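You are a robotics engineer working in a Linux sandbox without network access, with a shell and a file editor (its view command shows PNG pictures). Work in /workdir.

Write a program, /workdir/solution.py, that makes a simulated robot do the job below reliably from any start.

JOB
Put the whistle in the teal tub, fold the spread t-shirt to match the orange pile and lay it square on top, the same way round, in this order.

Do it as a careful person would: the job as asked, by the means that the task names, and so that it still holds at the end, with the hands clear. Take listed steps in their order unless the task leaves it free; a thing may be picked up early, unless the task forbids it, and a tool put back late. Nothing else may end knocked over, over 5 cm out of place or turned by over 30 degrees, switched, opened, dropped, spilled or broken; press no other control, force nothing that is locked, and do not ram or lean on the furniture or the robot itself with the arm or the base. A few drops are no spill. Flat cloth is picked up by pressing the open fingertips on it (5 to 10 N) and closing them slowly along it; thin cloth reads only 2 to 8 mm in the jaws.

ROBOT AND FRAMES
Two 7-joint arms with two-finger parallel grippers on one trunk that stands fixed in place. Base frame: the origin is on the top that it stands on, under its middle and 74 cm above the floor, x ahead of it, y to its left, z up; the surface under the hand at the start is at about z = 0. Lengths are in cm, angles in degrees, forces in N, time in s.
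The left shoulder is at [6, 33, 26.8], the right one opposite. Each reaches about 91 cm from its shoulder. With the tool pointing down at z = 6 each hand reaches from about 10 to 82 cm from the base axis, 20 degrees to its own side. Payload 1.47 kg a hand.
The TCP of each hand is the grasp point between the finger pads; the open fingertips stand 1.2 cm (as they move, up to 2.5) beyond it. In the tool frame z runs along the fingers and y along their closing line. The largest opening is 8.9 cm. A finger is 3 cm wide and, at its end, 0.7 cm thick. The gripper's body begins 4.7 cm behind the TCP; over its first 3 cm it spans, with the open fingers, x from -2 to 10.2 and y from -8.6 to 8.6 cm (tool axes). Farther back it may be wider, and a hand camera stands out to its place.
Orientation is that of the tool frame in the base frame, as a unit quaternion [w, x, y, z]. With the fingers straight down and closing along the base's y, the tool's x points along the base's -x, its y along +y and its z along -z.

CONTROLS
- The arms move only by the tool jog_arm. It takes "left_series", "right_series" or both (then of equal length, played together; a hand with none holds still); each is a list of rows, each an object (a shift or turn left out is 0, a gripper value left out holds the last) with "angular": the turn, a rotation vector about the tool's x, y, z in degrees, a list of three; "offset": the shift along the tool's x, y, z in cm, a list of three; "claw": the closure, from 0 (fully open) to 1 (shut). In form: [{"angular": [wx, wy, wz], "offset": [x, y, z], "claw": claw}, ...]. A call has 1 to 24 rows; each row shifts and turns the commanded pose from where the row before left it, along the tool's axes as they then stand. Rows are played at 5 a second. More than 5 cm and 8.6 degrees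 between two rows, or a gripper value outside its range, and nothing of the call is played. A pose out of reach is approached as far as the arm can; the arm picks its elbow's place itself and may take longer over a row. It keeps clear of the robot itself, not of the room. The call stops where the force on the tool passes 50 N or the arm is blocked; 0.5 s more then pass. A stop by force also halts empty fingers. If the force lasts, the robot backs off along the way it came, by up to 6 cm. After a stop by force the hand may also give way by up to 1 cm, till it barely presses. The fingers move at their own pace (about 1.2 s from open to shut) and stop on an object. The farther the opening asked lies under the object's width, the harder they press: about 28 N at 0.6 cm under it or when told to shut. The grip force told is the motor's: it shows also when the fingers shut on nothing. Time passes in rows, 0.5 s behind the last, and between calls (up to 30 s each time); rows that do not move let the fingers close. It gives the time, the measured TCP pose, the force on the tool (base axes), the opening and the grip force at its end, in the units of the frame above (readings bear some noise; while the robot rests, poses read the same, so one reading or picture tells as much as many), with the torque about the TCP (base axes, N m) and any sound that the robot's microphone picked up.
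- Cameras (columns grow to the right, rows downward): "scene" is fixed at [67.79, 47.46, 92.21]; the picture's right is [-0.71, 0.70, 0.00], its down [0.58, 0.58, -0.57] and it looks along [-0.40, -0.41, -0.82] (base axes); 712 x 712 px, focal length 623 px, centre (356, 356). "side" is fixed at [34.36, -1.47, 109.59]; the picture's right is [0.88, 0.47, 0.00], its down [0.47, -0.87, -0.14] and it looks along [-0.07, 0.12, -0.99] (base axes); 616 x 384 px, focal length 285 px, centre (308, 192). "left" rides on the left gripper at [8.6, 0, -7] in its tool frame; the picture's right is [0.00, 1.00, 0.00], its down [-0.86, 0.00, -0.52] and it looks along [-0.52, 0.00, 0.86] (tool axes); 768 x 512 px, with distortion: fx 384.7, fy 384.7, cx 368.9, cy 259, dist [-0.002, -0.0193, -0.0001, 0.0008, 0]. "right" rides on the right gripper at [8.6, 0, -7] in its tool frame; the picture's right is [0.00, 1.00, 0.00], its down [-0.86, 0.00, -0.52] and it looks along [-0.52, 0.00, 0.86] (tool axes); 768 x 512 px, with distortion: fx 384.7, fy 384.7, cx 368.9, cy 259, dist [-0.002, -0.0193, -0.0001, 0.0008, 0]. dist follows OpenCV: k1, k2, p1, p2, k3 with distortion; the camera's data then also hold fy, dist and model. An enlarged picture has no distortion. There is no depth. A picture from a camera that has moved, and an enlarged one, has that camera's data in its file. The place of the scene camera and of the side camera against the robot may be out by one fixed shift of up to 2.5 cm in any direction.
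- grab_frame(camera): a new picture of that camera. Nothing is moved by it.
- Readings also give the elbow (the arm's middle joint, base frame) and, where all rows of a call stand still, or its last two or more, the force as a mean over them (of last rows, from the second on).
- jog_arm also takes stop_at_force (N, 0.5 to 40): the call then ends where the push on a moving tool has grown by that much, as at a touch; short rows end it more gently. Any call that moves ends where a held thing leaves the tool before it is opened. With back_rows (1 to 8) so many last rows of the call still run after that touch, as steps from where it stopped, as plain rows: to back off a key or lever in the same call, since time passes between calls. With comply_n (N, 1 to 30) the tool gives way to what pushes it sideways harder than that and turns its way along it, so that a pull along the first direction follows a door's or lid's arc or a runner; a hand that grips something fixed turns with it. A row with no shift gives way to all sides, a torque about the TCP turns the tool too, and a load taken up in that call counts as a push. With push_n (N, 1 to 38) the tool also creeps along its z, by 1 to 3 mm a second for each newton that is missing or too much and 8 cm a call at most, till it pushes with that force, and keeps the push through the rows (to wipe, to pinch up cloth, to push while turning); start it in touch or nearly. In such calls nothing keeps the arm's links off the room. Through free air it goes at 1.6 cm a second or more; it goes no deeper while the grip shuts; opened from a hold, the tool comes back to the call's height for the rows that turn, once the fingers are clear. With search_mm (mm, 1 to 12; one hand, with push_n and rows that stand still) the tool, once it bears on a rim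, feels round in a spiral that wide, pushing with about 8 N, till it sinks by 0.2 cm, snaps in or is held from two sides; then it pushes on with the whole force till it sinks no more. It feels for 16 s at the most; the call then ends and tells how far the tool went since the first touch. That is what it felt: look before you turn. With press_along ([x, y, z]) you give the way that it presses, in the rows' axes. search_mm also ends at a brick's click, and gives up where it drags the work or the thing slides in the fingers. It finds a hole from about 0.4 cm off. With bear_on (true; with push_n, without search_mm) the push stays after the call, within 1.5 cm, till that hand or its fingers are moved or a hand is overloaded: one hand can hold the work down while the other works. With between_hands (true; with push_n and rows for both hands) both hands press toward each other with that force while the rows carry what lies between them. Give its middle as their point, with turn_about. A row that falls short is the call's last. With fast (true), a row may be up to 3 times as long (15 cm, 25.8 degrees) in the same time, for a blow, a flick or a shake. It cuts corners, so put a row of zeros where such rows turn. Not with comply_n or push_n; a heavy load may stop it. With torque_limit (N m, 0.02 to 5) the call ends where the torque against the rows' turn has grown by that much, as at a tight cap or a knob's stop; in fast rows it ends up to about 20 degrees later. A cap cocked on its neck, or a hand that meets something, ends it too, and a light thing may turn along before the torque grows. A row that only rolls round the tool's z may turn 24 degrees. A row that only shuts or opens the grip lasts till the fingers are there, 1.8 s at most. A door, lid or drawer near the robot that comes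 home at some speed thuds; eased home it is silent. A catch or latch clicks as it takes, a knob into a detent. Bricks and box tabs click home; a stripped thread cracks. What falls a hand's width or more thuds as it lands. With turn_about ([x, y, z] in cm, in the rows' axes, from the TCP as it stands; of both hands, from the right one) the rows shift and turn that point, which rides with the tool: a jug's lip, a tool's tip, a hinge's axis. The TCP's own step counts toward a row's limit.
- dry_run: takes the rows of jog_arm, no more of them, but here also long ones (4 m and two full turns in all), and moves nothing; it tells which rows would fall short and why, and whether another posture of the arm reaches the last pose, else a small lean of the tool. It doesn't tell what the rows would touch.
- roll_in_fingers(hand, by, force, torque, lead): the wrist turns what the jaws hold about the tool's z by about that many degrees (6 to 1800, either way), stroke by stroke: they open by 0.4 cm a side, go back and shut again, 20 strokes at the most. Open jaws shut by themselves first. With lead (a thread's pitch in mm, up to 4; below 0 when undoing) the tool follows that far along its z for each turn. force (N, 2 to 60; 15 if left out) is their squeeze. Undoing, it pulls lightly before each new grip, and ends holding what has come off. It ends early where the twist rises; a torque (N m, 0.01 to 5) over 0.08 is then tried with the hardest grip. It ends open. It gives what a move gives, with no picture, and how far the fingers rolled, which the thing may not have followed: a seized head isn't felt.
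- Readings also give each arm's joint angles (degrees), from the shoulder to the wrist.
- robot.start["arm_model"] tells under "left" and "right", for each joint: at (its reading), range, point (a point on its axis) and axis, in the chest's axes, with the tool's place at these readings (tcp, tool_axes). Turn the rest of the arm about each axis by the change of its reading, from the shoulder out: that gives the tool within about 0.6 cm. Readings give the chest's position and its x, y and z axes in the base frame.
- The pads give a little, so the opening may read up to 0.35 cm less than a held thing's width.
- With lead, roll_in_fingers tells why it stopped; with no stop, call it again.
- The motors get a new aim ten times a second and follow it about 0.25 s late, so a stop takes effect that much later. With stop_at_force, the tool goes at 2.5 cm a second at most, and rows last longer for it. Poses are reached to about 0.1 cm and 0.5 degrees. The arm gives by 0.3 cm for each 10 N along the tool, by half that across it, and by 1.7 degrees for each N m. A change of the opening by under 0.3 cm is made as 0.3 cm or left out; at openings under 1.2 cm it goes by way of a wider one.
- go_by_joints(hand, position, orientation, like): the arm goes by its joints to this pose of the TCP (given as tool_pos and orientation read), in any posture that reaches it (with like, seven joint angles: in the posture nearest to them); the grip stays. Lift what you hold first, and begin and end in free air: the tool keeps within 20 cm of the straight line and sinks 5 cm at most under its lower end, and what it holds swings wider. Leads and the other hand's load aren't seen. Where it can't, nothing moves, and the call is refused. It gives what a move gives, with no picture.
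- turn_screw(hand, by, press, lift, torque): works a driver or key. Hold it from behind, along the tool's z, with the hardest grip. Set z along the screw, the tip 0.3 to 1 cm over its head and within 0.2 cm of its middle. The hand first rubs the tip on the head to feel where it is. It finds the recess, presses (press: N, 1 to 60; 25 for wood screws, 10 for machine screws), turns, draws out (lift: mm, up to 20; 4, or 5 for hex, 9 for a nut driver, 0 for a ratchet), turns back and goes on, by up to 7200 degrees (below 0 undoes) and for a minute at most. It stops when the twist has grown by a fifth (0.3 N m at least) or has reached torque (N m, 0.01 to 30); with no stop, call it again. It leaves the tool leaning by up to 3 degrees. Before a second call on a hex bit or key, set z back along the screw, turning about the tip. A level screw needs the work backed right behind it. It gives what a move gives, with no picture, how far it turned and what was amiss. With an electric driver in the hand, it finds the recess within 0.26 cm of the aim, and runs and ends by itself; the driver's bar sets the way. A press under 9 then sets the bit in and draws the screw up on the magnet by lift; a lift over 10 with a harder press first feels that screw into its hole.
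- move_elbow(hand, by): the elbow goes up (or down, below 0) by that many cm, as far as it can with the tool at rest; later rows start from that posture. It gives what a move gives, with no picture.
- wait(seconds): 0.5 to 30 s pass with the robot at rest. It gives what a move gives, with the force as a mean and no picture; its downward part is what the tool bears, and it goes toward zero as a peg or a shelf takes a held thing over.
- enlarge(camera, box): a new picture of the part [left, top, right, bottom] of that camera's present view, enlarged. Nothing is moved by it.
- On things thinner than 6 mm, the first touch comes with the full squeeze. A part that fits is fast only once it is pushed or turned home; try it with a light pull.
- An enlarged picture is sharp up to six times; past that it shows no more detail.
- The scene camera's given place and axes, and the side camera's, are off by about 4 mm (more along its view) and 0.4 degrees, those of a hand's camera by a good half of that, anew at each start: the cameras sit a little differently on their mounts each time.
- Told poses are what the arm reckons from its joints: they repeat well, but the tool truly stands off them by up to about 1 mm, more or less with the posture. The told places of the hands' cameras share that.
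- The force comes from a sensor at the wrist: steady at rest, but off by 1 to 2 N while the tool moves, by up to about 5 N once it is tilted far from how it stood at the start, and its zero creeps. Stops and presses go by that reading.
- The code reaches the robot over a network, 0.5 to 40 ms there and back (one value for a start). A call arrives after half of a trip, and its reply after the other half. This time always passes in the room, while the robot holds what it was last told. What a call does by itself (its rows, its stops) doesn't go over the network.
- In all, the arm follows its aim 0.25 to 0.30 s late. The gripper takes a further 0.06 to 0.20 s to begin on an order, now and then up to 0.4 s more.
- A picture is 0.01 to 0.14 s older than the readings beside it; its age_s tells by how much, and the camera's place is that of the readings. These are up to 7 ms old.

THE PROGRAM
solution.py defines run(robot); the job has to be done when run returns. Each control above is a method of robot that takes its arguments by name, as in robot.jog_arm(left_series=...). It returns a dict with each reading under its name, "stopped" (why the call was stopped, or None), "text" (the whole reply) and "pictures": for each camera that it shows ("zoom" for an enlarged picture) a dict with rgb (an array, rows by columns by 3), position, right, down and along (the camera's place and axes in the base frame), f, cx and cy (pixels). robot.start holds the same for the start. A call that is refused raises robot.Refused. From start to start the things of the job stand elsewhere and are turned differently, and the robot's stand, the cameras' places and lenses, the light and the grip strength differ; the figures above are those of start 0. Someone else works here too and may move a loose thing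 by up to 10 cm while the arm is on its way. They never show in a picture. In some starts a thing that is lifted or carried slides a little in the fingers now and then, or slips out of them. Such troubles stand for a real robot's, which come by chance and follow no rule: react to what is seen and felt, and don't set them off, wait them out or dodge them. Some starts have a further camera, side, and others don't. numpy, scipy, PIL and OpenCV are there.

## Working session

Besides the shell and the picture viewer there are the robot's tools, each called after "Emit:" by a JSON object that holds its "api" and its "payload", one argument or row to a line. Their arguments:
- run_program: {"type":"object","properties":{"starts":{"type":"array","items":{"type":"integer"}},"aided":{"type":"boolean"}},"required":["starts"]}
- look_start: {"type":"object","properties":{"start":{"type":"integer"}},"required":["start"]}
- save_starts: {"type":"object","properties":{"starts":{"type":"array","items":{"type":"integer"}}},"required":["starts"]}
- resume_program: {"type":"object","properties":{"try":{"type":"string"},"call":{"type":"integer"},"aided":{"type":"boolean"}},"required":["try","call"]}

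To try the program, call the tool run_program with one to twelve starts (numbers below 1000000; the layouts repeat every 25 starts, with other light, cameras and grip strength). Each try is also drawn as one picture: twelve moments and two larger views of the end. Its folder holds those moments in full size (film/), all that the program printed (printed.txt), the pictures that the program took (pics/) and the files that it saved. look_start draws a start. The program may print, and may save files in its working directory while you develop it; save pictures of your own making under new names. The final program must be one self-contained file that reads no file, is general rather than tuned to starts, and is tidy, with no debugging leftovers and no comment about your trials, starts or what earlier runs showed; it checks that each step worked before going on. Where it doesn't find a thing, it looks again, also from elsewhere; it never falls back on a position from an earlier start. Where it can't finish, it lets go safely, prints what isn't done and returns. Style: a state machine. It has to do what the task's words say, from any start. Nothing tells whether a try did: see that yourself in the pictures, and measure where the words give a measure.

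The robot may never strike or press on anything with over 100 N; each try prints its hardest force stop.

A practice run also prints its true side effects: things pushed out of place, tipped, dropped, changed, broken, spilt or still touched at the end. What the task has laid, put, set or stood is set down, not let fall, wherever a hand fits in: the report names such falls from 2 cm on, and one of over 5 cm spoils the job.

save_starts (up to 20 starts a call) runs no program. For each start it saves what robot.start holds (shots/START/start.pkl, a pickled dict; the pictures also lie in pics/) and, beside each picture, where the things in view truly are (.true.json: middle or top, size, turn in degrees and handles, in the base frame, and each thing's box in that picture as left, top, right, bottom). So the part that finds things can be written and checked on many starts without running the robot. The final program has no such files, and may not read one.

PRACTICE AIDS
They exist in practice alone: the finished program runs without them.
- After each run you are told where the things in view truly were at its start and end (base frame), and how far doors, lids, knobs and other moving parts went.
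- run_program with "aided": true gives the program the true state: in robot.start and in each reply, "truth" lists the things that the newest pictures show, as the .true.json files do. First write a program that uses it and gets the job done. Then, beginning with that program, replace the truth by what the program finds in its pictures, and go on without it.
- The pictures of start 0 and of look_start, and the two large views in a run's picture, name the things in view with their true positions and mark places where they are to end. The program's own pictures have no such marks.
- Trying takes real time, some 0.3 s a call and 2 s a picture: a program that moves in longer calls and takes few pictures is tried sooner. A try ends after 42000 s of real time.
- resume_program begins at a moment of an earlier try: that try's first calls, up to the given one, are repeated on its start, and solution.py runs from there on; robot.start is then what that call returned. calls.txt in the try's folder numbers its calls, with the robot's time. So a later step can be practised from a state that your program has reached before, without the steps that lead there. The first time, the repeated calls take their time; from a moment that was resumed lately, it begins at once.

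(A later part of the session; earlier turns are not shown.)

```bash
cd /workdir && cat src/c_job.py
```

```text
# ---------------------------------------------------------------- the job

SURVEY_SPOTS = ((38.0, 23.0), (40.0, 44.0), (46.0, 13.0))
MOST_VISITS = 10

WHISTLE_OPENING = 4.0
WHISTLE_OUTLINE = np.array([[-1.8, 0.0], [-0.8, 1.1], [-0.8, -1.1], [0.8, 1.1], [0.8, -1.1], [3.8, 0.7], [3.8, -0.7]])
FINGER_CORNERS = np.array([[x, side * y, z] for x in (-FINGER_HALF, FINGER_HALF) for side in (1, -1)
                           for y, z in [(1.85, TIP)] + [(2.3, z) for z in np.arange(0.25, -2.5, -0.5)]])
MOST_TILT = 31.0            # of the whistle, as it is set down in the tub

TUB_GAP = 0.9               # cloth nearer to the tub than this may catch on it
TUB_DRAW = 2.6              # how far the tub is eased off a sleeve at a time
TUB_LEEWAY = 4.0            # and in all

NEAREST_PINCH = 10.0        # the least x at which a hand folds, clear of the robot's stand
SIDE_OPENING = 3.2
END_INSET = 2.4             # of a side's pinches, from the shoulder and the hem
FOLD_INSET = 1.4            # of the fold lines, inside the pile's width: folds open a little as the shirt hangs
FOLD_TAPER = 0.25           # they open more at the collar's end
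FIRST_DRAW = (4.5, 10.0)    # the least and the most that the first fold draws the shirt toward the middle
SIDE_LIFT = (2.3, 1.2)      # over the side's own length, for the first and the second fold
SIDE_PULL = (0.7, 1.2)      # that lays the body out taut, likewise

STRIP_OPENING = 4.5
INNER_INSET = 3.0
OUTER_INSET = 3.0
PINCH_TILT = (40, 0, 0)
INNER_TILTS = ((40, 0, 0), (45, 5, 0), (50, 10, 0), (58, 20, 0))
LANDING_LEAD = 2.0          # the hanging ends start down so far before their place
LANDING_ASIDE = 2.4         # and so far outward, as they trail inward in the last draw
LAST_DRAW = 6.0
GOAL_ASIDE = 0.6            # that draw ends so far outward
DRAW_BOW = 0.17             # a longer draw bows outward, which keeps the shirt from turning
SQUARE_WITHIN = 2.5


class State(Enum):
    SURVEY = auto()
    FIND_WHISTLE = auto()
    PICK_WHISTLE = auto()
    PASS_WHISTLE = auto()
    PUT_IN_TUB = auto()
    CHECK_TUB = auto()
    MEASURE_SHIRT = auto()
    FREE_TUB = auto()
    SLIDE_SHIRT = auto()
    FOLD_SIDE = auto()
    PINCH_STRIP = auto()
    LIFT_STRIP = auto()
    CARRY_STRIP = auto()
    LAY_ON_PILE = auto()
    CHECK_STACK = auto()
    DONE = auto()


class Grip:
    """How the whistle sits in a hand."""

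    def __init__(self, hand, pose, lean, whistle, floor):
        p, axes = pose
        outline = Frame(whistle.barrel, bearing(whistle.mouth))
        points = np.vstack([outline.point(*WHISTLE_OUTLINE.T, floor + z) for z in (0.0, WHISTLE_HEIGHT)])
        self.hand, self.lean = hand, lean
        self.points, self.up = (points - p) @ axes, UP @ axes
        self.failed_turns = []

    def tilt(self, axes):
        """How far from level the whistle is with the hand turned so."""
        return math.degrees(math.acos(min(1.0, axes[2] @ self.up)))


class Job:
    """One method for each state; each returns the state that follows."""

    def __init__(self, robot):
        self.arms = Arms(robot)
        self.released_in_tub = self.whistle_in_tub = self.shirt_on_pile = False
        self.outer = self.inner = None
        self.table = self.cloth = self.pile = self.tub = None
        self.whistle = self.grip = None
        self.ruled_out = []
        self.shirt = self.frame = self.strip_half = None
        self.tub_places = []
        self.folded = []
        self.laying = None

    def run(self):
        state, visits = State.SURVEY, dict.fromkeys(State, 0)
        state = restore(self, state)  #dbg
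        try:
            while state is not State.DONE:
                visits[state] += 1
                log(self.arms, state.name)  #dbg
                keep(self, state)  #dbg
                if state.name == STOP_AT: return  #dbg
                if visits[state] > MOST_VISITS:
                    raise Trouble(f"{state.name} does not succeed")
                state = getattr(self, state.name.lower())()
                if SKIP_WHISTLE and state is State.FIND_WHISTLE: state = State.MEASURE_SHIRT  #dbg
        except (Trouble, ValueError, self.arms.robot.Refused) as trouble:
            print(f"Stopped in {state.name}: {trouble}.")
            self.let_go()
        if not self.whistle_in_tub:
            print("Not done: the whistle is not in the tub.")
        if not self.shirt_on_pile:
            print("Not done: the t-shirt does not lie folded on the pile.")

    def let_go(self):
        """Sets down what the hands hold and draws them clear."""
        arms = self.arms
        holding = [h for h in HANDS if 0.12 < arms.opening(h) < 2.6 and arms.state[h + "_grip_force"] > 5]
        if holding:
            sink = min(arms.pose(h)[0][2] for h in holding) - TIP - 1.0
            arms.move({h: [shifted(arms.pose(h), -max(sink, 0.1) * UP)] for h in holding}, stop_at_force=4)
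            arms.jaws(holding, 3.2)
        arms.rise(HANDS, 22)

    # ---- looking

    def look_over_table(self, spot):
        axes = leaning(upright(vec(1, 0)), vec(1, 0), 22)
        self.arms.rise(HANDS, 12)
        if not self.arms.travel_all({h: (vec(spot[0], SIDE[h] * spot[1], 45), axes) for h in HANDS}):
            raise Trouble("the hands cannot get above the table")
        if max(self.arms.opening(h) for h in HANDS) > 0.5:
            self.arms.jaws(HANDS, 0)
        return [self.arms.look(h) for h in HANDS]

    def look_at_cloth(self, views):
        """Keeps the top view and the spread shirt's mask; returns the masks of other cloth."""
        self.table = Plan.of_table(views)
        blobs = self.table.blobs(self.table.cloth(), 200)
        if not blobs:
            raise NotSeen("no cloth is in sight")
        self.cloth = blobs[0]
        save_plan(self.table, f"plan_{self.arms.n:03d}.jpg", self.cloth)  #dbg
        return blobs[1:]

    def measure_pile(self, near, collar_to_hem):
        outward = self.arms.outward(self.outer, near)
        axes = leaning(upright(outward), outward, 18)
        above = (near * LEVEL + 46 * UP - axes @ CAMERA, axes)
        if not self.arms.travel(self.outer, shifted(above, -9 * SIDE[self.outer] * axes[:, 1])):
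            raise Trouble("the hand cannot get above the pile")
        views = [self.arms.look(self.outer)]
        self.arms.move({self.outer: [above]})
        return Pile(views + [self.arms.look(self.outer)], near, collar_to_hem)

    def park(self, hand):
        return self.arms.travel(hand, (vec(26, SIDE[hand] * 52, 45), upright(heading(SIDE[hand] * 45))))

    def from_each_spot(self, measure):
        """Measures in pictures from one spot after another, till they show what is needed."""
        for spot in SURVEY_SPOTS[:-1]:
            with suppress(NotSeen):
                return measure(self.look_over_table(spot))
        return measure(self.look_over_table(SURVEY_SPOTS[-1]))

    def survey(self):
        views = []

        def locate_things(new_views):
            views.extend(new_views)
            piles, self.tub = self.look_at_cloth(views), locate_tub(views)
            if not (piles and self.tub):
                raise NotSeen("the pile or the tub is not in sight")
            near = self.table.middle(piles[0])
            self.outer, self.inner = HANDS if near[1] > 0 else HANDS[::-1]
            self.pile = self.measure_pile(near, Shirt(self.table, self.cloth).frame.u)
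            return State.FIND_WHISTLE
        return self.from_each_spot(locate_things)

    # ---- the whistle

    def find_whistle(self):
        """Looks till two pictures from different places agree, as they do not for things off the table."""
        sightings = []

        def doubt(whistle):
            alone = sum(apart(other.box.middle, whistle.box.middle) < 2.5 for other in sightings) < 2
            failures = sum(apart(whistle.barrel, point) < 3 for point in self.ruled_out)
            return 2 * (alone or self.tub.holds(whistle.barrel)) + failures
        for spot in SURVEY_SPOTS:
            views = self.look_over_table(spot)
            self.tub = locate_tub(views) or self.tub
            sightings += [w for view in views for w in whistles_in(Plan.of_table([view], WHISTLE_HEIGHT / 2, 0.15))]
            note("sighted", [(w.barrel[:2].round(1).tolist(), round(bearing(w.mouth)), round(float(w.contrast), 2)) for w in sightings])  #dbg
            likely = [w for w in sightings if doubt(w) < 2 or (w.contrast > 0.3 and not self.released_in_tub)]
            self.whistle = min(likely, key=lambda w: (doubt(w), w.box.width), default=None)
            if self.whistle and not doubt(self.whistle):
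                return State.PICK_WHISTLE
        if self.whistle:
            return State.PICK_WHISTLE
        if not self.released_in_tub:
            raise Trouble("the whistle is not in sight")
        self.whistle_in_tub = True
        return State.MEASURE_SHIRT

    def whistle_below(self, hand, near):
        """The whistle that a hand's camera shows near a point, or None."""
        height = self.pile.floor_at(near) + WHISTLE_HEIGHT / 2
        sightings = whistles_in(Plan.around([self.arms.look(hand)], near, 14, height, 0.1))
        return min(sightings, key=lambda whistle: apart(whistle.barrel, near), default=None)

    def grasp_pose(self, whistle, twist, lean):
        """The jaws close across the barrel; the hand leans about their closing line, so both tips stay level."""
        camera_side = turn(UP, twist) @ whistle.mouth
        height = self.pile.floor_at(whistle.barrel) + (0.75 if whistle.by_cloth else 0.45)
        axes = leaning(upright(camera_side), camera_side, lean)
        return at_tips(whistle.barrel + 0.3 * whistle.mouth + height * UP, axes)

    def ways_to_grasp(self, hand):
        """Twists and leans with which a hand reaches the whistle, the plainest first."""
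        ways = []
        for twist in (0, 20, -20, 180, 200, 160):
            for lean in (0, 15, -15, 30, 45)[:3 if hand == self.outer else 5]:
                pose = self.grasp_pose(self.whistle, twist, lean)
                if self.arms.in_reach(hand, pose) and self.arms.in_reach(hand, hovering(pose)):
                    cost = abs(lean) + 0.6 * abs(wrap(2 * twist)) / 2 + 0.1 * self.arms.wrist_roll(hand, pose)
                    ways.append((cost, twist, lean))
        return [way[1:] for way in sorted(ways)]

    def hover_over_whistle(self):
        """Brings a hand over the whistle, the tub's own if it can; returns it with its twist and lean."""
        by_other_arm = apart(self.whistle.barrel, self.arms.shoulder[self.inner]) < 20
        for hand in [self.inner] if by_other_arm else [self.outer, self.inner]:
            ways = self.ways_to_grasp(hand)[:6]
            if ways and self.park(OTHER[hand]):
                for way in ways:
                    pose = self.grasp_pose(self.whistle, *way)
                    if self.arms.travel(hand, hovering(pose)) and self.arms.could_move(hand, pose):
                        return hand, way
        return None, None

    def pick_whistle(self):
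        arms, expected = self.arms, self.whistle
        hand, way = self.hover_over_whistle()
        if hand:
            arms.jaws([hand], WHISTLE_OPENING)
        self.whistle = whistle = self.whistle_below(hand, expected.barrel) if hand else None
        if not whistle:
            self.ruled_out.append(expected.barrel)
            return State.FIND_WHISTLE
        note("close", hand, way, whistle.barrel, bearing(whistle.mouth), whistle.by_cloth)  #dbg
        pose = self.grasp_pose(whistle, *way)
        if apart(whistle.barrel, expected.barrel) > 3 or whistle.mouth @ expected.mouth < 0.9:
            return State.PICK_WHISTLE
        if arms.move({hand: [backed(pose, 3.0)]}) and arms.move({hand: [pose]}, step=0.6, stop_at_force=6):
            arms.jaws([hand], 0)
        log(arms, "grasp", [hand])  #dbg
        if not 1.3 < arms.opening(hand) < 3.2:
            arms.jaws([hand], WHISTLE_OPENING)
            arms.move({hand: [hovering(pose)]})
            return State.FIND_WHISTLE
        self.grip = Grip(hand, arms.pose(hand), way[1], whistle, self.pile.floor_at(whistle.barrel))
        arms.move({hand: [hovering(pose)]})
        if not self.holds_whistle(hand):
            return State.FIND_WHISTLE
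        return State.PUT_IN_TUB if hand == self.outer and self.poses_in_tub() else State.PASS_WHISTLE

    def holds_whistle(self, hand):
        return self.arms.opening(hand) > 0.4

    def set_whistle_down(self, hand, pose):
        """Lowers the whistle till it touches and lets go; tells whether it has come down to the pose."""
        arms, above = self.arms, shifted(pose, 5.5 * UP)
        arms.move({hand: [above]})
        for _ in range(3):
            arms.move({hand: [shifted(pose, -0.8 * UP)]}, step=0.5, stop_at_force=4)
            log(arms, "down", [hand]); note("  aimed", pose[0])  #dbg
            gap = arms.pose(hand)[0][2] - pose[0][2]
            if gap < 0.6:
                break
        arrived = gap < 1.5
        if arrived:
            arms.jaws([hand], max(arms.opening(hand), 2.2) + 0.9)
        arms.move({hand: [above, hovering(pose)]})
        return arrived

    def pass_whistle(self):
        """Lays the whistle on bare table where the tub's hand can take it upright."""
        arms, table, hand = self.arms, self.table, self.grip.hand
        bare = table.seen & (ndimage.distance_transform_edt(~table.cloth()) * table.cell > 6)
        spans = np.array([apart(table.points, arms.shoulder[h]) for h in HANDS])
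        x = table.points[..., 0]
        free = bare & ~self.tub.holds(table.points, 10) & (spans.min(0) > 27) & (20 < x) & (x < 55)
        if not free.any():
            raise Trouble("there is no room to pass the whistle on")
        spot = table.points[free][np.argmin(spans.max(0)[free])] * LEVEL
        along = arms.outward(self.outer, spot)
        for camera_side in (along, -along, np.cross(UP, along)):
            pose = at_tips(spot + 0.5 * UP, leaning(upright(camera_side), camera_side, self.grip.lean))
            arrived = arms.in_reach(hand, pose) and arms.travel(hand, hovering(pose))
            if not self.holds_whistle(hand) or (arrived and self.set_whistle_down(hand, pose)):
                self.whistle, self.ruled_out = self.whistle_below(hand, spot), []
                return State.PICK_WHISTLE if self.whistle else State.FIND_WHISTLE
        raise Trouble("the whistle cannot be passed on")

    def poses_in_tub(self):
        """Poses that have the whistle on the tub's floor and the hand clear of its walls, the roomiest first."""
        arms, tub, options = self.arms, self.tub, []
        outward = arms.outward(self.outer, tub.middle)
        for lean in (0, 8, 14, 19, 24, 30):
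            for degrees in range(0, 360, 15):
                axes = leaning(upright(heading(tub.frame.degrees + degrees)), -outward, lean)
                parts = np.vstack([self.grip.points, FINGER_CORNERS]) @ axes.T
                z = TUB_WALL - parts[:, 2].min()
< truncated lines 311-370 >
...each_spot(self.measure_folds if self.folded else self.measure_spread)

    def measure_spread(self, views):
        self.look_at_cloth(views)
        self.shirt = Shirt(self.table, self.cloth)
        self.frame = self.shirt.frame
        note("shirt", self.frame.origin, self.frame.degrees, self.shirt.length, self.shirt.half_body, self.shirt.half_span)  #dbg
        if self.frame.u @ self.pile.frame.u < 0.5:
            raise NotSeen("the t-shirt lies turned too far from the pile")
        if len(self.tub_places) < 2 and self.cloth_at_tub() is not None:
            return State.FREE_TUB
        too_near = self.frame.point(self.fold_ends()[0], 0)[0] < NEAREST_PINCH
        return State.SLIDE_SHIRT if too_near else State.FOLD_SIDE

    def measure_folds(self, views):
        """Finds the shirt's middle line again and checks that the folded edges lie where they should."""
        self.look_at_cloth(views)
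        points, frame = self.table.points[self.cloth], self.frame
        for _ in range(2):
            outline = Outline(points, frame)
            hem = outline.bottom()
            top = hem - self.shirt.length
            if len(self.folded) == 1:
                side = self.folded[0]
                line = line_fit(*outline.side(-side, hem - 25, hem - 2)) + [side * self.shirt.half_body, 0]
            else:
                line = outline.middle_line(top + 6, hem - 2)
            frame = frame.along(top, *line)
        outline = Outline(points, frame)
        edges = [outline.half_width(side, 6, self.shirt.length - 2) for side in self.folded]
        note("folded", frame.origin, frame.degrees, "top", outline.top(), [outline.side(s, 4, self.shirt.length - 1)[1][::12].round(1).tolist() for s in self.folded])  #dbg
        if max(abs(edge - self.fold_line()) for edge in edges) > 3:
            raise NotSeen("a side of the t-shirt has not folded under")
        self.frame, self.strip_half = frame, np.mean(edges)
        return State.FOLD_SIDE if len(self.folded) == 1 else State.PINCH_STRIP

    def lies_as_seen(self, hand):
        """Whether the cloth below a hand still lies where it was measured."""
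        colours, seen = self.arms.look(hand).sample(self.table.points)
        below = seen & (apart(self.table.points, self.arms.pose(hand)[0]) < 14)
        bare = below & ~ndimage.binary_dilation(self.cloth, iterations=6) & (orangeness(colours) > 0.15)
        bare &= ~self.pile.covers(self.table.points, 5.0)
        rim = below & ndimage.binary_erosion(self.cloth, iterations=6)
        rim &= ~ndimage.binary_erosion(self.cloth, iterations=14)
        wrong = self.table.area(bare) + self.table.area(rim & (orangeness(colours) < 0.08))
        note("  lies as seen", hand, self.table.area(below), self.table.area(bare), wrong)  #dbg
        return wrong < 25

    def cloth_at_tub(self):
        """Where the spread shirt touches the tub, if it does."""
        points = self.table.points[self.cloth]
        touching = points[self.tub.holds(points, TUB_GAP)]
        return touching.mean(0) * LEVEL if len(touching) else None

    def free_tub(self):
        """Holds the sleeve and eases the tub off it, so that the cloth cannot drag the tub along."""
        arms, table, tub, contact = self.arms, self.table, self.tub, self.cloth_at_tub()
        away = max((tub.frame.u, tub.frame.v, -tub.frame.u, -tub.frame.v), key=lambda d: d @ (tub.middle - contact))
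        firm = table.points[ndimage.distance_transform_edt(self.cloth) * table.cell > 2.0]
        spot = firm[np.argmin(apart(firm, contact - 3.5 * away))] * LEVEL
        outward = arms.outward(self.inner, spot)
        hold = at_tips(spot + 0.2 * UP, leaning(upright(outward), outward, 25))
        poses = self.poses_in_tub()
        if not poses:
            raise Trouble("the hand cannot get into the tub")
        axes = poses[0][1]
        to_wall = (tub.length if abs(away @ tub.frame.u) > 0.5 else tub.width) / 2 - TUB_WALL
        to_wall -= FINGER_HALF * abs(axes[:, 0] @ away) + 0.7 * abs(axes[:, 1] @ away)
        hook = at_tips(tub.middle + (to_wall - 1.0) * away + (TUB_HEIGHT - 1.3) * UP, axes)
        note("free", contact, away, spot, to_wall)  #dbg
        if not arms.travel_all({self.outer: hovering(hook), self.inner: hovering(hold)}):
            raise Trouble("the hands cannot get to the sleeve that touches the tub")
        held = arms.pinch({self.inner: hold}, SIDE_OPENING)
        rest = shifted(arms.pose(self.inner), 0.5 * UP)
        if held and arms.move({self.inner: [rest]}) and arms.move({self.outer: [hook]}, step=1.5, stop_at_force=5):
            self.tub_places.append(tub.middle)
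            slack = arms.force(self.inner)
            draw = np.clip(TUB_LEEWAY - apart(tub.middle, self.tub_places[0]), 0.0, TUB_DRAW)
            arms.move({self.outer: [shifted(hook, (1.0 + draw) * away)]}, step=0.4, stop_at_force=15)
            for tug in np.arange(0.7, 5.0, 0.7):
                log(arms, "drawn")  #dbg
                if not 2.0 < (arms.force(self.inner) - slack) @ away < 20.0:
                    break
                arms.move({self.inner: [shifted(rest, -tug * away)]})
            arms.move({self.outer: [shifted(arms.pose(self.outer), -away)], self.inner: [rest]}, step=1.0)
        arms.jaws([self.inner], SIDE_OPENING)
        arms.move({self.outer: [hovering(arms.pose(self.outer))], self.inner: [hovering(hold)]})
        return State.CHECK_TUB

    def slide_shirt(self):
        """Presses on the far end and draws the shirt away from the robot's stand."""
        arms = self.arms
        ahead = self.frame.u * math.copysign(1, self.frame.u[0])
        far_end = self.frame.point(self.fold_ends()[1], 0, 0.2) - 2 * ahead
        poses = {h: at_tips(far_end + 10 * SIDE[h] * np.cross(UP, ahead), upright(ahead)) for h in HANDS}
        shift = vec(NEAREST_PINCH + 3 - self.frame.point(self.fold_ends()[0], 0)[0], 0)
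        arms.move({h: [shifted(poses[h], 12 * UP), shifted(poses[h], 3 * UP)] for h in HANDS}, opening=1.5)
        if arms.press(poses, 1.5, 5.0):
            arms.move({h: [shifted(arms.pose(h), shift)] for h in HANDS}, step=1.5)
        arms.rise(HANDS, 16)
        return State.MEASURE_SHIRT

    def fold_stations(self, side, far, target, lean):
        """Where the hands go for a side fold: down to the pinch, through the swing, and away."""
        ahead = math.copysign(1, self.frame.u[0])

        def station(place, v, z, stretch=0.0):
            poses = {}
            for h in HANDS:
                to_hem = ahead if h == far else -ahead
                tips = place.point(self.fold_ends()[h == far] + to_hem * stretch, side * (v + to_hem * FOLD_TAPER), z)
                poses[h] = at_tips(tips, leaning(upright(ahead * place.u), ahead * place.u, lean * (h == far)))
            return poses
        bite = self.fold_line() - SIDE_OPENING / 2
        lift = self.shirt.half_span - bite - SIDE_OPENING + SIDE_LIFT[len(self.folded)]
        end = bite + SIDE_PULL[len(self.folded)]
        approach = [station(self.frame, self.fold_line(), z) for z in (14, 3, 0.2)]
        swing = [station(self.frame, bite - 1.5, 3, 0.2), station(target, end - lift + 1, lift, 0.2),
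                 station(target, end - 1, 1.8, 0.2), station(target, end, 1.3, 0.2)]
        return approach, swing, [station(target, end + 0.7, z) for z in (4, 14)]

    def fold_side(self):
        """Lifts one fold line till the side hangs free, then lays the body out again over it."""
        arms, frame = self.arms, self.frame
        off_centre = frame.point(self.shirt.length / 2, 0)[1]
        side = -self.folded[0] if self.folded else -math.copysign(1, off_centre * frame.v[1])
        draw = 0.0 if self.folded else np.clip(abs(off_centre), *FIRST_DRAW)
        target = Frame(frame.point(0, side * draw), frame.degrees)
        far = "left" if side * frame.v[1] > 0 else "right"
        for lean in (0, 8, 16, 24, 32):
            approach, swing, away = self.fold_stations(side, far, target, lean)
            if all(arms.in_reach(far, station[far]) for station in approach + swing):
                break
        else:
            raise Trouble("the t-shirt is out of reach")
        note("fold lean", lean)  #dbg
        if not arms.move_together(approach[:1], opening=SIDE_OPENING) or not self.lies_as_seen(far):
            return State.MEASURE_SHIRT
        arms.move_together(approach[1:2])
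        if not arms.pinch(approach[2], SIDE_OPENING, -side * frame.v * (SIDE_OPENING / 2 - 0.2)):
            arms.jaws(HANDS, SIDE_OPENING)
            return State.MEASURE_SHIRT
        log(arms, "side pinch")  #dbg
        if not arms.move_together(swing, step=3.0):
            arms.move_together(swing[2:], step=3.0)
        log(arms, "side laid")  #dbg
        arms.jaws(HANDS, 2.0)
        arms.move_together(away)
        self.frame = target
        self.folded.append(side)
        return State.MEASURE_SHIRT

    def across(self, frame):
        """The way across a garment from the inner hand to the outer one."""
        return frame.v * math.copysign(1, SIDE[self.outer] * frame.v[1])

    def strip_station(self, frame, u, z, tilt=None, stretch=0.3):
        """Both hands across a garment; the inner one leans, to clear the other and to reach farther."""
        across = self.across(frame)
        tilt = (INNER_TILTS[0] if stretch and z > 5 else PINCH_TILT) if tilt is None else tilt
        half = self.strip_half + stretch / 2
        inner_axes = turn(UP, -SIDE[self.outer] * tilt[1]) @ leaning(upright(across), across, tilt[0])
        outer_axes = leaning(upright(across), -across, tilt[2])
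        return {self.outer: at_tips(frame.point(u, 0, z) + (half - OUTER_INSET) * across, outer_axes),
                self.inner: at_tips(frame.point(u, 0, z) - (half - INNER_INSET) * across, inner_axes)}

    def doubled_length(self):
        return self.shirt.length / 2 + 0.7

    def pinch_strip(self):
        arms, u = self.arms, self.doubled_length()
        above = self.strip_station(self.frame, u, 14, stretch=0)
        if not arms.travel_all(above):
            raise Trouble("the hands cannot get above the t-shirt")
        arms.jaws(HANDS, STRIP_OPENING)
        if not self.lies_as_seen(self.outer):
            return State.MEASURE_SHIRT
        arms.move_together([self.strip_station(self.frame, u, 4, stretch=0)])
        if not arms.pinch(self.strip_station(self.frame, u, 0.4, stretch=0), STRIP_OPENING):
            arms.jaws(HANDS, STRIP_OPENING)
            return State.MEASURE_SHIRT
        log(arms, "strip pinch")  #dbg
        return State.LIFT_STRIP

    def check_hold(self):
        if not self.arms.hold_cloth(HANDS):
            raise Trouble("the t-shirt has slipped from the fingers")

    def lift_strip(self):
        arms, u = self.arms, self.doubled_length()
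        hang = u - STRIP_OPENING / 2
        way_up = ((u - 1, 3), (u - 10, hang + 2), (u - 10, self.pile.top + hang + 4))
        arms.move_together([self.strip_station(self.frame, *place) for place in way_up], step=3.0)
        self.check_hold()
        return State.CARRY_STRIP

    def laying_path(self, place, tilts):
        """The doubled shirt hangs before the pile, sinks till its ends land and is laid out toward the far edge."""
        top, hang = self.pile.top, self.doubled_length() - STRIP_OPENING / 2
        end = self.pile.length - STRIP_OPENING / 2 + 0.45
        landing = Frame(place.point(0, 0.25 * self.folded[0]) + LANDING_ASIDE * self.across(place), place.degrees)
        return [self.strip_station(landing, end - hang - LANDING_LEAD, top + hang + 4, tilts[0]),
                self.strip_station(landing, end - 11.5, top + 13, np.mean(tilts, axis=0)),
                self.strip_station(place, end - 1, top + 2.2, tilts[1]),
                self.strip_station(place, end, top + 1.8, tilts[1])]

    def plan_laying(self):
        """A path that both hands reach, ending short; the outer hand draws the rest, which smooths the cloth."""
        arms, pile = self.arms, self.pile
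        across = self.across(pile.frame)
        origin = pile.frame.origin + GOAL_ASIDE * across
        goal = self.laying_path(Frame(origin, pile.frame.degrees), INNER_TILTS[:2])[-1][self.outer]
        draw = unit((goal[0] - GOAL_ASIDE * across - pile.middle) * LEVEL)
        for short in np.arange(LAST_DRAW, 30, 0.25):
            for tilts in product(INNER_TILTS, repeat=2):
                path = self.laying_path(Frame(origin - short * draw, pile.frame.degrees), tilts)
                poses = [station[self.inner] for station in path]
                if all(arms.in_reach(self.inner, pose) and arms.passes_other_arm(self.inner, pose) for pose in poses):
                    note("laying", short, tilts, draw)  #dbg
                    bow = DRAW_BOW * (short - LAST_DRAW) * across
                    return path, [shifted(goal, bow - 0.5 * short * draw), goal]
        raise Trouble("the pile is out of reach")

    def carry_strip(self):
        arms = self.arms
        self.laying = self.plan_laying()
        arrived = arms.move_together(self.laying[0][:1], step=3.5)
        shots(arms, "over")  #dbg
        self.check_hold()
        moved = self.pile.follow(arms.look(self.outer))
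        return State.LAY_ON_PILE if arrived and not moved else State.CARRY_STRIP

    def lay_on_pile(self):
        arms = self.arms
        path, draw = self.laying
        arms.move_together(path[1:], step=2.5)
        log(arms, "laid"); shots(arms, "laid")  #dbg
        self.leave_cloth(self.inner)
        arms.move({self.outer: draw}, step=1.2)
        self.leave_cloth(self.outer)
        return State.CHECK_STACK

    def leave_cloth(self, hand):
        """Opens the jaws and draws the hand off, away from the other arm where that one bars the straight way."""
        arms = self.arms
        arms.jaws([hand], 2.2)
        pose = arms.pose(hand)
        away = arms.outward(OTHER[hand], pose[0])
        for aside in (0, 1, 2.5, 4):
            path = [shifted(backed(pose, 3), UP + aside * away), shifted(backed(pose, 10), 5 * UP + 3 * aside * away)]
            if arms.could_move(hand, *path):
                break
        arms.move({hand: path})

    def check_stack(self):
        if not self.park(self.inner):
            raise Trouble("the hand cannot get clear of the pile")
        stack = self.measure_pile(self.pile.middle, self.pile.frame.u)
        final_shots(self, stack)  #dbg
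        u, v = self.pile.frame.local(stack.outline)
        overhang = max(-u.min(), u.max() - self.pile.length, np.abs(v).max() - self.pile.width / 2)
        note("stack", stack.height - self.pile.height, -u.min(), u.max() - self.pile.length, v.min() + self.pile.width / 2, v.max() - self.pile.width / 2)  #dbg
        if stack.height < self.pile.height + 0.3 or overhang > SQUARE_WITHIN:
            raise Trouble("the t-shirt has not come to lie square")
        self.shirt_on_pile = True
        return State.DONE


def run(robot):
    setup(robot)  #dbg
    Job(robot).run()
```

```bash
cd /workdir && sed -n 305,375p src/c_job.py; cat /tmp/v.txt; cat tools/var.py; cat tools/meas.py
```

```text
        outward = arms.outward(self.outer, tub.middle)
        for lean in (0, 8, 14, 19, 24, 30):
            for degrees in range(0, 360, 15):
                axes = leaning(upright(heading(tub.frame.degrees + degrees)), -outward, lean)
                parts = np.vstack([self.grip.points, FINGER_CORNERS]) @ axes.T
                z = TUB_WALL - parts[:, 2].min()
                u, v = Frame((0, 0), tub.frame.degrees).local(parts[parts[:, 2] + z < TUB_HEIGHT + 0.2])
                room = min(tub.length - np.ptp(u), tub.width - np.ptp(v)) / 2 - TUB_WALL
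                pose = (tub.frame.point(-(u.max() + u.min()) / 2, -(v.max() + v.min()) / 2, z), axes)
                corners = pose[0] + HAND_CORNERS @ axes.T
                clear = corners[:, 2].min() > 5.5 and apart(corners, arms.shoulder[self.outer]).min() > 9
                if clear and self.grip.tilt(axes) < MOST_TILT and arms.in_reach(self.outer, pose):
                    cost = 0.005 * lean + 0.015 * self.grip.tilt(axes) + 0.002 * arms.wrist_roll(self.outer, pose)
                    cost += sum(alike(axes, failed) for failed in self.grip.failed_turns)
                    options.append((cost - min(room, 1.0), pose))
                    ROOM[id(pose)] = (round(room, 2), lean, degrees, round(self.grip.tilt(axes)))  #dbg
        return [pose for _, pose in sorted(options, key=lambda option: option[0])]

    def put_in_tub(self):
        arms, hand = self.arms, self.outer
        for pose in self.poses_in_tub()[:10]:
            arrived = arms.travel(hand, hovering(pose, 13))
            if not self.holds_whistle(hand):
                return State.CHECK_TUB if apart(arms.pose(hand)[0], self.tub.middle) < 12 else State.FIND_WHISTLE
            if arrived and arms.could_move(hand, pose):
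                break
        else:
            raise Trouble("the hand cannot get into the tub")
        view, expected, (p, axes) = arms.look(hand), self.tub, arms.pose(hand)
        view.hide(p + self.grip.points @ axes.T)
        self.tub = measure_tub(view, expected.middle) or locate_tub([view]) or expected
        note("tub", self.tub.middle, self.tub.frame.degrees, self.tub.length, self.tub.width)  #dbg
        near = [pose for pose in self.poses_in_tub() if alike(pose[1], axes)]
        if apart(self.tub.middle, expected.middle) > 2.5 or not near:
            return State.PUT_IN_TUB
        if not self.set_whistle_down(hand, near[0]):
            self.grip.failed_turns.append(near[0][1])
            return State.PUT_IN_TUB
        self.released_in_tub = True
        return State.CHECK_TUB

    def check_tub(self):
        for rise in (0, 10):
            self.arms.move({self.outer: [backed(self.arms.pose(self.outer), rise + 2)]})
            view = self.arms.look(self.outer)
            tub = measure_tub(view, self.tub.middle)
            if tub: note("black in tub", black_area_in(view, tub))  #dbg
            self.whistle_in_tub = bool(tub) and black_area_in(view, tub) > 1.5
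            if self.whistle_in_tub:
                self.tub = tub
                return State.MEASURE_SHIRT
        return State.FIND_WHISTLE

    # ---- the shirt

    def fold_line(self):
        """How far from the shirt's middle line its sides are folded."""
        return self.pile.width / 2 - FOLD_INSET

    def fold_ends(self):
        """Where along a fold line the hands pinch, the nearer place first."""
        ends = (self.shirt.shoulder(self.fold_line()) + END_INSET, self.shirt.length - END_INSET)
        return ends if self.frame.u[0] > 0 else ends[::-1]

    def measure_shirt(self):
        return self.from_each_spot(self.measure_folds if self.folded else self.measure_spread)

    def measure_spread(self, views):
        self.look_at_cloth(views)
        self.shirt = Shirt(self.table, self.cloth)
        self.frame = self.shirt.frame
{**{s:dict(TAG='W1',INNER_INSET=5.0,OUTER_INSET=5.0,PINCH_TILT=(45,0,8),INNER_TILTS=((55,0,20),(55,10,20),(58,20,20)),LANDING_ASIDE=1.6,GOAL_ASIDE=0.3) for s in (612,624,510,516)},
 **{s:dict(TAG='W2',INNER_INSET=4.0,OUTER_INSET=4.0,PINCH_TILT=(40,0,3),INNER_TILTS=((55,0,20),(55,10,20),(58,20,20)),LANDING_ASIDE=2.0,GOAL_ASIDE=0.5) for s in (618,501,520)},
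 **{s:dict(TAG='W3',INNER_INSET=5.3,OUTER_INSET=5.7,PINCH_TILT=(45,0,13),INNER_TILTS=((50,0,18),(50,10,18),(58,20,18)),LANDING_ASIDE=1.4,GOAL_ASIDE=0.3) for s in (619,505)},
 **{s:dict(TAG='W4',PINCH_TILT=(40,0,0),INNER_TILTS=((58,0,20),(58,10,20),(58,20,20)),LANDING_ASIDE=2.6,GOAL_ASIDE=0.9) for s in (614,611,621)}}
"""var.py 'BASE config' '{start:{const:val}}' : debug build whose constants depend on the start (keyed by the left camera's first place)"""
import sys,glob,json,subprocess
def T(lean,outer,steps=((0,0),(45,5),(50,10),(58,20))): return dict(PINCH_TILT=(lean,0,outer),INNER_TILTS=tuple((max(l,lean),t,outer) for l,t in steps))
V=eval(sys.argv[2]); K={}
for s,v in V.items():
    f=(glob.glob(f'/workdir/runs/*_start{s}/pics/000_left.json')+glob.glob(f'/workdir/shots/{s}/pics/000_left.json'))[0]
    K[tuple(json.load(open(f))['position'])]=v
assert len(K)==len(V)
subprocess.run(['python3','/workdir/tools/build.py','dbg',sys.argv[1]+';KEYED='+repr(K)])
"""meas.py RUN... : widths of the laid shirt from the last top picture, in the true pile's frame"""
import sys,glob,json,re
RUNS=sys.argv[1:]; sys.argv=sys.argv[:1]; __name__='t'
exec(open('/workdir/tools/otest.py').read().split("if __name__")[0])
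from cam import loadj
def true_pile(L):
    t=[]
    for c in('scene','left','right'):
        a=json.load(open(f'/workdir/shots/{L}/pics/000_{c}.true.json')); t+=a['things'] if isinstance(a,dict) else a
    P=max([x for x in t if x['name']=='folded orange t-shirt' and 'centre' in x],key=lambda x:x['centre'][2])
    return Frame(P['centre'],P['yaw']-90)
for r in RUNS:
  rows=[]
  for d in sorted(glob.glob(f'/workdir/runs/{r}_*start*')):
    s=int(d.split('start')[1].split('_')[0]); F=true_pile(s%25)
    f=glob.glob(d+'/s_*_top_*.jpg')
    p=loadj(f[0]) if f else load([x for x in sorted(glob.glob(d+'/pics/*.png')) if 'scene' not in x and 'side' not in x][-1])
    if apart(np.array(p['position']),F.origin)>6: print(s,'no top view'); continue
    plan=Plan.around([View(p,0.0 if f else 2.2)],F.origin,20,5.0,0.1); m=plan.nearest(plan.blobs(plan.cloth(),250),F.origin)
    u,v=F.local(plan.points[m]); sg=1 if F.v[1]*F.origin[1]>0 else -1; v=v*sg
    w=lambda a,b:np.ptp(v[(u>a)&(u<b)])
    row=[np.ptp(v),w(-1,1),w(9,10.5),np.ptp(u),-v.min()-10.75,v.max()-10.75,-u.min()-12.2,u.max()-12.2]; rows.append(row)
    L=open(d+'/log.txt').read() if os.path.exists(d+'/log.txt') else ''
    fo=[l for l in L.split('\n') if l.startswith('folded')]; sw=''
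    if fo and fo[-1].count('[')>3:
        a,b=eval(fo[-1][fo[-1].index('[['):]); n=min(len(a),len(b)); sw=(np.abs(a[:n])+np.abs(b[:n]))[[0,n//2,-1]].round(1)
    print(s,'max %.1f mid %.1f fold %.1f len %.1f | in %.1f out %.1f near %.1f far %.1f |'%tuple(row),sw,*re.findall(r' w([\d.]+)',''.join(re.findall('strip pinch.*',L)[-1:])),*re.findall(r'laying ([\d.]+)',L)[-1:],*re.findall(r"'TAG': '(\w+)'",L),'!!'*('!! miss' in L.split('PINCH_STRIP')[-1]))
  print(r,'mean',np.mean(rows,0).round(2),'max',np.max(rows,0).round(1))
```

```bash
cd /workdir && cat src/a_motion.py; cat src/z_dbg.py
```

```text
"""Puts the whistle in the teal tub, then folds the spread t-shirt and lays it on the pile.

Everything is found with the hands' cameras. Both hands pinch a long fold line and lift it, so that the
side and its sleeve swing under the body. With both sides under, they pinch the strip across its middle;
it hangs doubled, is laid on the pile and is drawn square by the outer hand, the one on the pile's side.
Lengths are in cm, angles in degrees, forces in N.
"""
import math
import pickle, time  #dbg
from contextlib import suppress
from enum import Enum, auto
from itertools import product

import cv2
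import numpy as np
from scipy import ndimage
from scipy.spatial.transform import Rotation

HANDS = ("left", "right")
OTHER = {"left": "right", "right": "left"}
SIDE = {"left": 1.0, "right": -1.0}
UP = np.array([0.0, 0.0, 1.0])
LEVEL = np.array([1.0, 1.0, 0.0])

FULL_OPENING = 8.88
TIP = 2.5
FINGER_HALF = 1.5
WRIST_BACK, WRIST_ASIDE = 24.7, 7.6
ARM_FOLDED, ARM_STRETCHED = 16.5, 63.9
CAMERA = np.array([8.6, 0.0, -7.0])
HAND_CORNERS = np.array([[11.2, 2.2, -5.0], [11.2, -2.2, -5.0], [-6.5, 2.5, -7.7], [-6.5, -2.5, -7.7],
                         [0.0, 5.5, -4.7], [0.0, -5.5, -4.7]])


class Trouble(Exception):
    """A step cannot be finished."""


class NotSeen(Trouble):
    """A picture does not show what it should; another one may."""


# ---------------------------------------------------------------- geometry

def vec(x, y, z=0.0):
    return np.array([x, y, z], float)


def unit(v):
    return np.asarray(v, float) / np.linalg.norm(v)


def apart(a, b):
    """The level distance between points."""
    return np.linalg.norm((np.asarray(a) - b) * LEVEL, axis=-1)


def heading(degrees):
    return vec(math.cos(math.radians(degrees)), math.sin(math.radians(degrees)))


def bearing(v):
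    return math.degrees(math.atan2(v[1], v[0]))


def wrap(degrees):
    return (degrees + 180.0) % 360.0 - 180.0


def turn(axis, degrees):
    return Rotation.from_rotvec(unit(axis) * math.radians(degrees)).as_matrix()


def upright(camera_side):
    """Fingers straight down, the hand camera on the given side, the jaws closing across it."""
    x = unit(camera_side)
    return np.column_stack([x, np.cross(-UP, x), -UP])


def leaning(axes, toward, degrees):
    """The same hand with its fingers swung by some degrees toward a level direction."""
    return turn(np.cross(toward, UP), degrees) @ axes


def alike(axes, other):
    """Whether two hands are turned within about 22 degrees of each other."""
    return np.trace(axes.T @ other) > 2.85


def at_tips(point, axes):
    """The tool pose that has the lowest part of the fingertips at a point."""
    sine = -axes[2, 0]
    aside = FINGER_HALF * float(np.clip(sine * math.sqrt(2), -1, 1))
    lift = (FINGER_HALF - abs(aside)) * abs(sine)
    return point + lift * UP - TIP * axes[:, 2] - aside * axes[:, 0], axes


def shifted(pose, by):
    return pose[0] + by, pose[1]


def backed(pose, distance):
    return shifted(pose, -distance * pose[1][:, 2])


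def hovering(pose, height=11.0):
    """The pose drawn back along its fingers till it is so much higher."""
    return backed(pose, height / -pose[1][2, 2])


def reach_of_tips(opening):
    """How far the fingertips stand beyond the TCP; they swing on an arc."""
    return math.sqrt(5.5 ** 2 - (opening / 2 - 0.85) ** 2) - 2.95


def claw_for(opening):
    return float(np.clip(1.0 - opening / FULL_OPENING, 0.0, 1.0))


class Frame:
    """A level frame; on a garment u runs from the collar to the hem and v across."""

    def __init__(self, origin, degrees):
        self.origin = vec(origin[0], origin[1])
        self.degrees = degrees
        self.u, self.v = heading(degrees), heading(degrees + 90)

    def point(self, u, v, z=0.0):
        return self.origin + np.multiply.outer(u, self.u) + np.multiply.outer(v, self.v) + z * UP

    def local(self, points):
        d = np.asarray(points, float) - self.origin
        return d @ self.u, d @ self.v

    def along(self, u, offset, slope):
        """The frame on the line v = offset + slope * u, with its origin at u."""
        return Frame(self.point(u, offset + slope * u), self.degrees + math.degrees(math.atan(slope)))


WORLD = Frame((0, 0), 0)


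# ---------------------------------------------------------------- motion

class Arms:
    def __init__(self, robot):
        self.robot = robot
        self.state = robot.start
        height = robot.start["chest position"][2]
        self.shoulder = {h: vec(*robot.start["arm_model"][h]["point"][0][:2], height) for h in HANDS}
        self.n = 0; self.t0 = time.time()  #dbg

    def call(self, name, **arguments):
        self.n += 1  #dbg
        reply = getattr(self.robot, name)(**arguments)
        if "left_tool_pos" in reply:
            self.state = reply
        return reply

    def pose(self, hand):
        w, x, y, z = self.state[hand + "_orientation"]
        return np.array(self.state[hand + "_tool_pos"], float), Rotation.from_quat([x, y, z, w]).as_matrix()

    def opening(self, hand):
        return self.state[hand + "_gripper_width"]

    def force(self, hand):
        return np.array(self.state.get(hand + "_mean force", self.state[hand + "_force"]), float)

    def outward(self, hand, point):
        return unit((point - self.shoulder[hand]) * LEVEL)

    def in_reach(self, hand, pose):
        """Whether the arm spans the way to a pose, neither stretched nor folded to its end."""
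        p, axes = pose
        to_wrist = p - WRIST_BACK * axes[:, 2] - self.shoulder[hand]
        along = to_wrist @ axes[:, 2]
        span = math.hypot(along, np.linalg.norm(to_wrist - along * axes[:, 2]) - WRIST_ASIDE)
        return ARM_FOLDED <= span <= ARM_STRETCHED

    def wrist_roll(self, hand, pose):
        """How far the wrist has to roll from its middle position, where the camera points outward."""
        return abs(wrap(bearing(np.cross(pose[1][:, 1] * LEVEL, -UP)) - bearing(self.outward(hand, pose[0]))))

    def passes_other_arm(self, hand, pose):
        """Whether the arm, stretched out to a pose, stays clear of the other arm's foot."""
        wrist = backed(pose, WRIST_BACK)[0]
        links = np.vstack([np.linspace(self.shoulder[hand], wrist, 40), np.linspace(wrist, pose[0], 20)])
        return apart(links, self.shoulder[OTHER[hand]]).min() > 13.0

    def rows(self, paths, step, claw=None):
        """Rows that lead each hand through its poses, all hands in step."""
        now = {h: self.pose(h) for h in paths}
        series = {h: [] for h in paths}
        for goals in zip(*paths.values()):
            legs = {h: (p - now[h][0], Rotation.from_matrix(now[h][1].T @ axes).as_rotvec())
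                    for h, (p, axes) in zip(paths, goals)}
            count = max(math.ceil(max(np.linalg.norm(shift) / step, math.degrees(np.linalg.norm(spin)) / 8.0, 1))
                        for shift, spin in legs.values())
            for h, (shift, spin) in legs.items():
                p, axes = now[h]
                for _ in range(count):
                    row = {"offset": (axes.T @ shift / count).tolist(), "angular": np.degrees(spin / count).tolist()}
                    if claw is not None:
                        row["claw"] = claw
                    series[h].append(row)
                    axes = axes @ Rotation.from_rotvec(spin / count).as_matrix()
                now[h] = (p + shift, axes)
        return series

    def play(self, series, **options):
        for first in range(0, len(next(iter(series.values()))), 24):
            part = {h + "_series": rows[first:first + 24] for h, rows in series.items()}
            reply = self.call("jog_arm", **part, **options)
            if reply["stopped"] or "out of reach" in reply["text"]:
                note("!!", reply["stopped"], [l for l in reply["text"].split("\n") if "out of reach" in l])  #dbg
                return

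    def move(self, paths, step=4.8, opening=None, **options):
        """Follows the paths; tells whether every hand has arrived."""
        self.play(self.rows(paths, step, None if opening is None else claw_for(opening)), **options)
        miss = max(np.linalg.norm(self.pose(h)[0] - path[-1][0]) for h, path in paths.items())
        if miss > 0.7: note("!! miss", miss)  #dbg
        return miss < 0.7

    def move_together(self, stations, **options):
        return self.move({h: [station[h] for station in stations] for h in stations[0]}, **options)

    def could_move(self, hand, *path):
        reply = self.call("dry_run", **{hand + "_series": self.rows({hand: path}, 50.0)[hand][:24]})
        if "every row is in reach" not in reply["text"]: note("!! dry", reply["text"])  #dbg
        return "every row is in reach" in reply["text"]

    def jaws(self, hands, opening):
        self.play({h: [{"claw": claw_for(opening)}] for h in hands})

    def posture(self, hand, pose):
        """Joint angles near the arm's plain, elbow-up posture for a pose."""
        p, axes = pose
        azimuth = -SIDE[hand] * bearing(p - 20 * axes[:, 2] - self.shoulder[hand])
        camera = -SIDE[hand] * bearing(np.cross(axes[:, 1] * LEVEL, -UP))
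        return [azimuth, 0.0, 0.0, 110.0, 0.0, 70.0, float(np.clip(wrap(azimuth - camera), -170, 170))]

    def travel(self, hand, pose):
        """Goes through free air to a pose; tells whether the hand has arrived."""
        p, axes = pose
        now = self.pose(hand)
        if np.linalg.norm(now[0] - p) < 0.3 and np.trace(now[1].T @ axes) > 2.999:
            return True
        x, y, z, w = Rotation.from_matrix(axes).as_quat()
        try:
            self.call("go_by_joints", hand=hand, position=p.tolist(), orientation=[w, x, y, z],
                      like=self.posture(hand, pose))
        except self.robot.Refused:
            note("!! refused", hand, p.round(1), axes[:, 0].round(2), axes[:, 2].round(2))  #dbg
            return False
        if self.state["stopped"]: note("!! travel", self.state["stopped"])  #dbg
        return np.linalg.norm(self.pose(hand)[0] - p) < 1.0

    def travel_all(self, poses):
        """Brings each hand to its pose; one that is barred tries again after the other."""
        waiting = [h for h in poses if not self.travel(h, poses[h])]
        return all([self.travel(h, poses[h]) for h in waiting])

    def rise(self, hands, height):
        """Draws low hands back along their fingers and up to a height."""
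        paths = {}
        for h in hands:
            if self.pose(h)[0][2] < height - 1:
                p, axes = backed(self.pose(h), 2.5)
                paths[h] = [(p + UP, axes), (vec(p[0], p[1], max(height, p[2] + 1)) - 4 * axes[:, 2] * LEVEL, axes)]
        if paths:
            self.move(paths)

    def press(self, poses, opening, force):
        """Sets the open fingertips down and lowers them till each hand bears on what lies below."""
        if not self.move({h: [shifted(pose, 1.5 * UP)] for h, pose in poses.items()}, opening=opening):
            return False
        free = {h: self.force(h)[2] for h in poses}
        self.move({h: [pose] for h, pose in poses.items()})
        for _ in range(10):
            felt = {h: self.force(h)[2] - free[h] for h in poses}
            note("     press", {h: (round(felt[h], 1), round(float(self.pose(h)[0][2]), 2)) for h in poses})  #dbg
            if all(abs(f - force) < 1.5 for f in felt.values()):
                return True
            sink = {h: 0.3 if f < 1.5 else float(np.clip((force - f) * 0.045, -0.4, 0.25)) for h, f in felt.items()}
            self.play({h: [{"offset": (self.pose(h)[1].T @ (-sink[h] * UP)).tolist()}] for h in poses})
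        return all(2.0 < f < 14.0 for f in felt.values())

    def pinch(self, poses, opening, drift=np.zeros(3), count=4):
        """Presses the fingertips on the cloth and shuts them along it; tells whether each hand holds cloth."""
        if not self.press(poses, opening, 7.5):
            return False
        widths = np.linspace(opening, 0.0, count + 1)
        series = {}
        for h in poses:
            axes = self.pose(h)[1]
            series[h] = []
            for before, after in zip(widths, widths[1:]):
                shift = drift / count + (reach_of_tips(before) - reach_of_tips(after)) * axes[:, 2]
                series[h].append({"offset": (axes.T @ shift + 0.001).tolist(), "claw": claw_for(after)})
            series[h].append({"offset": [0.0, 0.0, 0.0]})
        self.play(series)
        return self.hold_cloth(poses)

    def hold_cloth(self, hands):
        return all(self.opening(h) > 0.12 for h in hands)

    def look(self, hand):
        return View(self.call("grab_frame", camera=hand)["pictures"][hand], self.opening(hand))


def note(*a):
    with open("log.txt", "a") as f:
        print(*[round(float(x), 2) if isinstance(x, (float, np.floating)) else x.round(2).tolist() if isinstance(x, np.ndarray) else x for x in a], file=f)
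def truth(r, name):
    t = r.get("truth") or []
    if isinstance(t, dict): t = t.get("things")
    return [x for x in t if x["name"] == name and "centre" in x]
def layout_of(point):
    W={0:(51.2,-26.1),1:(28.8,-39.4),2:(22.9,-32.4),3:(49.8,-34.1),4:(41.5,-20.2),5:(47.3,-29.2),6:(40.4,-38.8),7:(39.6,-29.3),8:(33,-37.2),9:(31.8,-31.1),10:(41.6,-30.4),11:(39,-24.7),12:(19.2,-30.1),13:(36.5,-38.6),14:(30.9,-31.8),15:(55.1,-31.3),16:(37.8,27.3),17:(43.6,-24.4),18:(32.4,-18.5),19:(48.3,-39.6),20:(37.7,-31.5),21:(47.5,-23.7),22:(21.5,-28.8),23:(26.8,-28.4),24:(11.9,-18.5)}
    return min(W, key=lambda k: math.dist(W[k], point[:2]))
def log(g, tag, hands=HANDS):
    r = g.state
    note(f"[{g.n}] {tag} t={r['t']} real={time.time()-g.t0:.0f}", " | ".join(f"{h[0]} {np.round(r[h+'_tool_pos'],1).tolist()} F{r[h+'_force']} w{r[h+'_gripper_width']} J{[round(a) for a in r[h+'_joint angles']]}".replace(", ", ",") for h in hands))
def shots(g, tag, cams=("scene",)):
    for c in cams:
        r = g.call("grab_frame", camera=c); p = r["pictures"][c]
        cv2.imwrite(f"s_{g.n:03d}_{tag}_{c}.jpg", p["rgb"][:, :, ::-1])
        pickle.dump({k: v for k, v in p.items() if k != "rgb"}, open(f"s_{g.n:03d}_{tag}_{c}.pkl", "wb"))
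        t = truth(r, "orange t-shirt")
        if t and c == cams[0]: note("   truth", tag, str({k: t[0][k] for k in ("own_corners", "neck", "top_z")}).replace(", ", ","))
def save_plan(plan, name, mask=None):
    im = np.zeros(plan.seen.shape + (3,), np.float32)
    for c, s in plan.samples[::-1]: im[s] = c[s]
    im = im.astype(np.uint8)[:, :, ::-1].copy()
    if mask is not None: im[mask & ~ndimage.binary_erosion(mask)] = (255, 0, 0)
    cv2.imwrite(name, im)
def setup(robot):
    if KEYED:
        p=robot.start["pictures"]["left"]["position"]; k=min(KEYED,key=lambda k:math.dist(k,p)); note("variant",round(math.dist(k,p),2),KEYED[k]); globals().update(KEYED[k])
def final_shots(job, stack):
    g=job.arms; P=job.pile; h=job.outer
    pickle.dump(dict(origin=P.frame.origin,deg=P.frame.degrees,length=P.length,width=P.width,top=P.top,stack=stack.height),open("pile.pkl","wb"))
    if not LOOKS: return
    g.jaws([h],0); shots(g,"top",(h,))
    across=P.frame.v*math.copysign(1,SIDE[h]*P.frame.v[1])
    for tag,d,dist,z in (("a",across,27,17),("b",-across,27,17)):
        c=P.middle+5*UP; cam=P.middle-d*dist+z*UP
        pitch=math.degrees(math.atan2(dist,z-5))
        A=leaning(upright(-d),d,pitch-31+12)
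        if g.travel(h,(cam-A@CAMERA,A)): shots(g,tag,(h,))
def flat(o):
    if isinstance(o,(Frame,Pile,Shirt,Box,Grip)): return {"__c":type(o).__name__,**{k:flat(v) for k,v in o.__dict__.items()}}
    return o
def unflat(o):
    if isinstance(o,dict) and "__c" in o:
        x=object.__new__(globals()[o["__c"]]); x.__dict__.update({k:unflat(v) for k,v in o.items() if k!="__c"}); return x
    return o
def keep(job,state):
    if VAR and job.whistle is not None:
        L=layout_of(job.whistle.barrel); v=VAR.get(L,{}); note("layout",L,v); globals().update(v); globals()["VAR"]={}
    if state.name in("MEASURE_SHIRT","PINCH_STRIP","CARRY_STRIP","LAY_ON_PILE","CHECK_STACK"):
        d={k:flat(getattr(job,k)) for k in("released_in_tub","whistle_in_tub","tub_places","grip","outer","inner","pile","tub","shirt","frame","strip_half","folded","laying")}
        pickle.dump((state.name,d,job.arms.shoulder),open(f"job_{job.arms.n:03d}_{state.name}.pkl","wb"))
def restore(job,state):
    if not RESUME: return state
    import base64
    name,d,sh=pickle.loads(base64.b64decode(RESUME)); job.__dict__.update({k:unflat(v) for k,v in d.items()}); job.arms.shoulder=sh
    return State[RESUME_AT or name]
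def zoom(g,hand,point):
    v=g.look(hand); c,r=v.pixels(np.array(point,float)); c=float(np.clip(c,100,668)); r=float(np.clip(r,70,440))
    z=g.call("enlarge",camera=hand,box=[int(c-96),int(r-64),int(c+96),int(r+64)])["pictures"]["zoom"]
    cv2.imwrite(f"z_{g.n:03d}.jpg",z["rgb"][:,:,::-1])
ROOM={}
```

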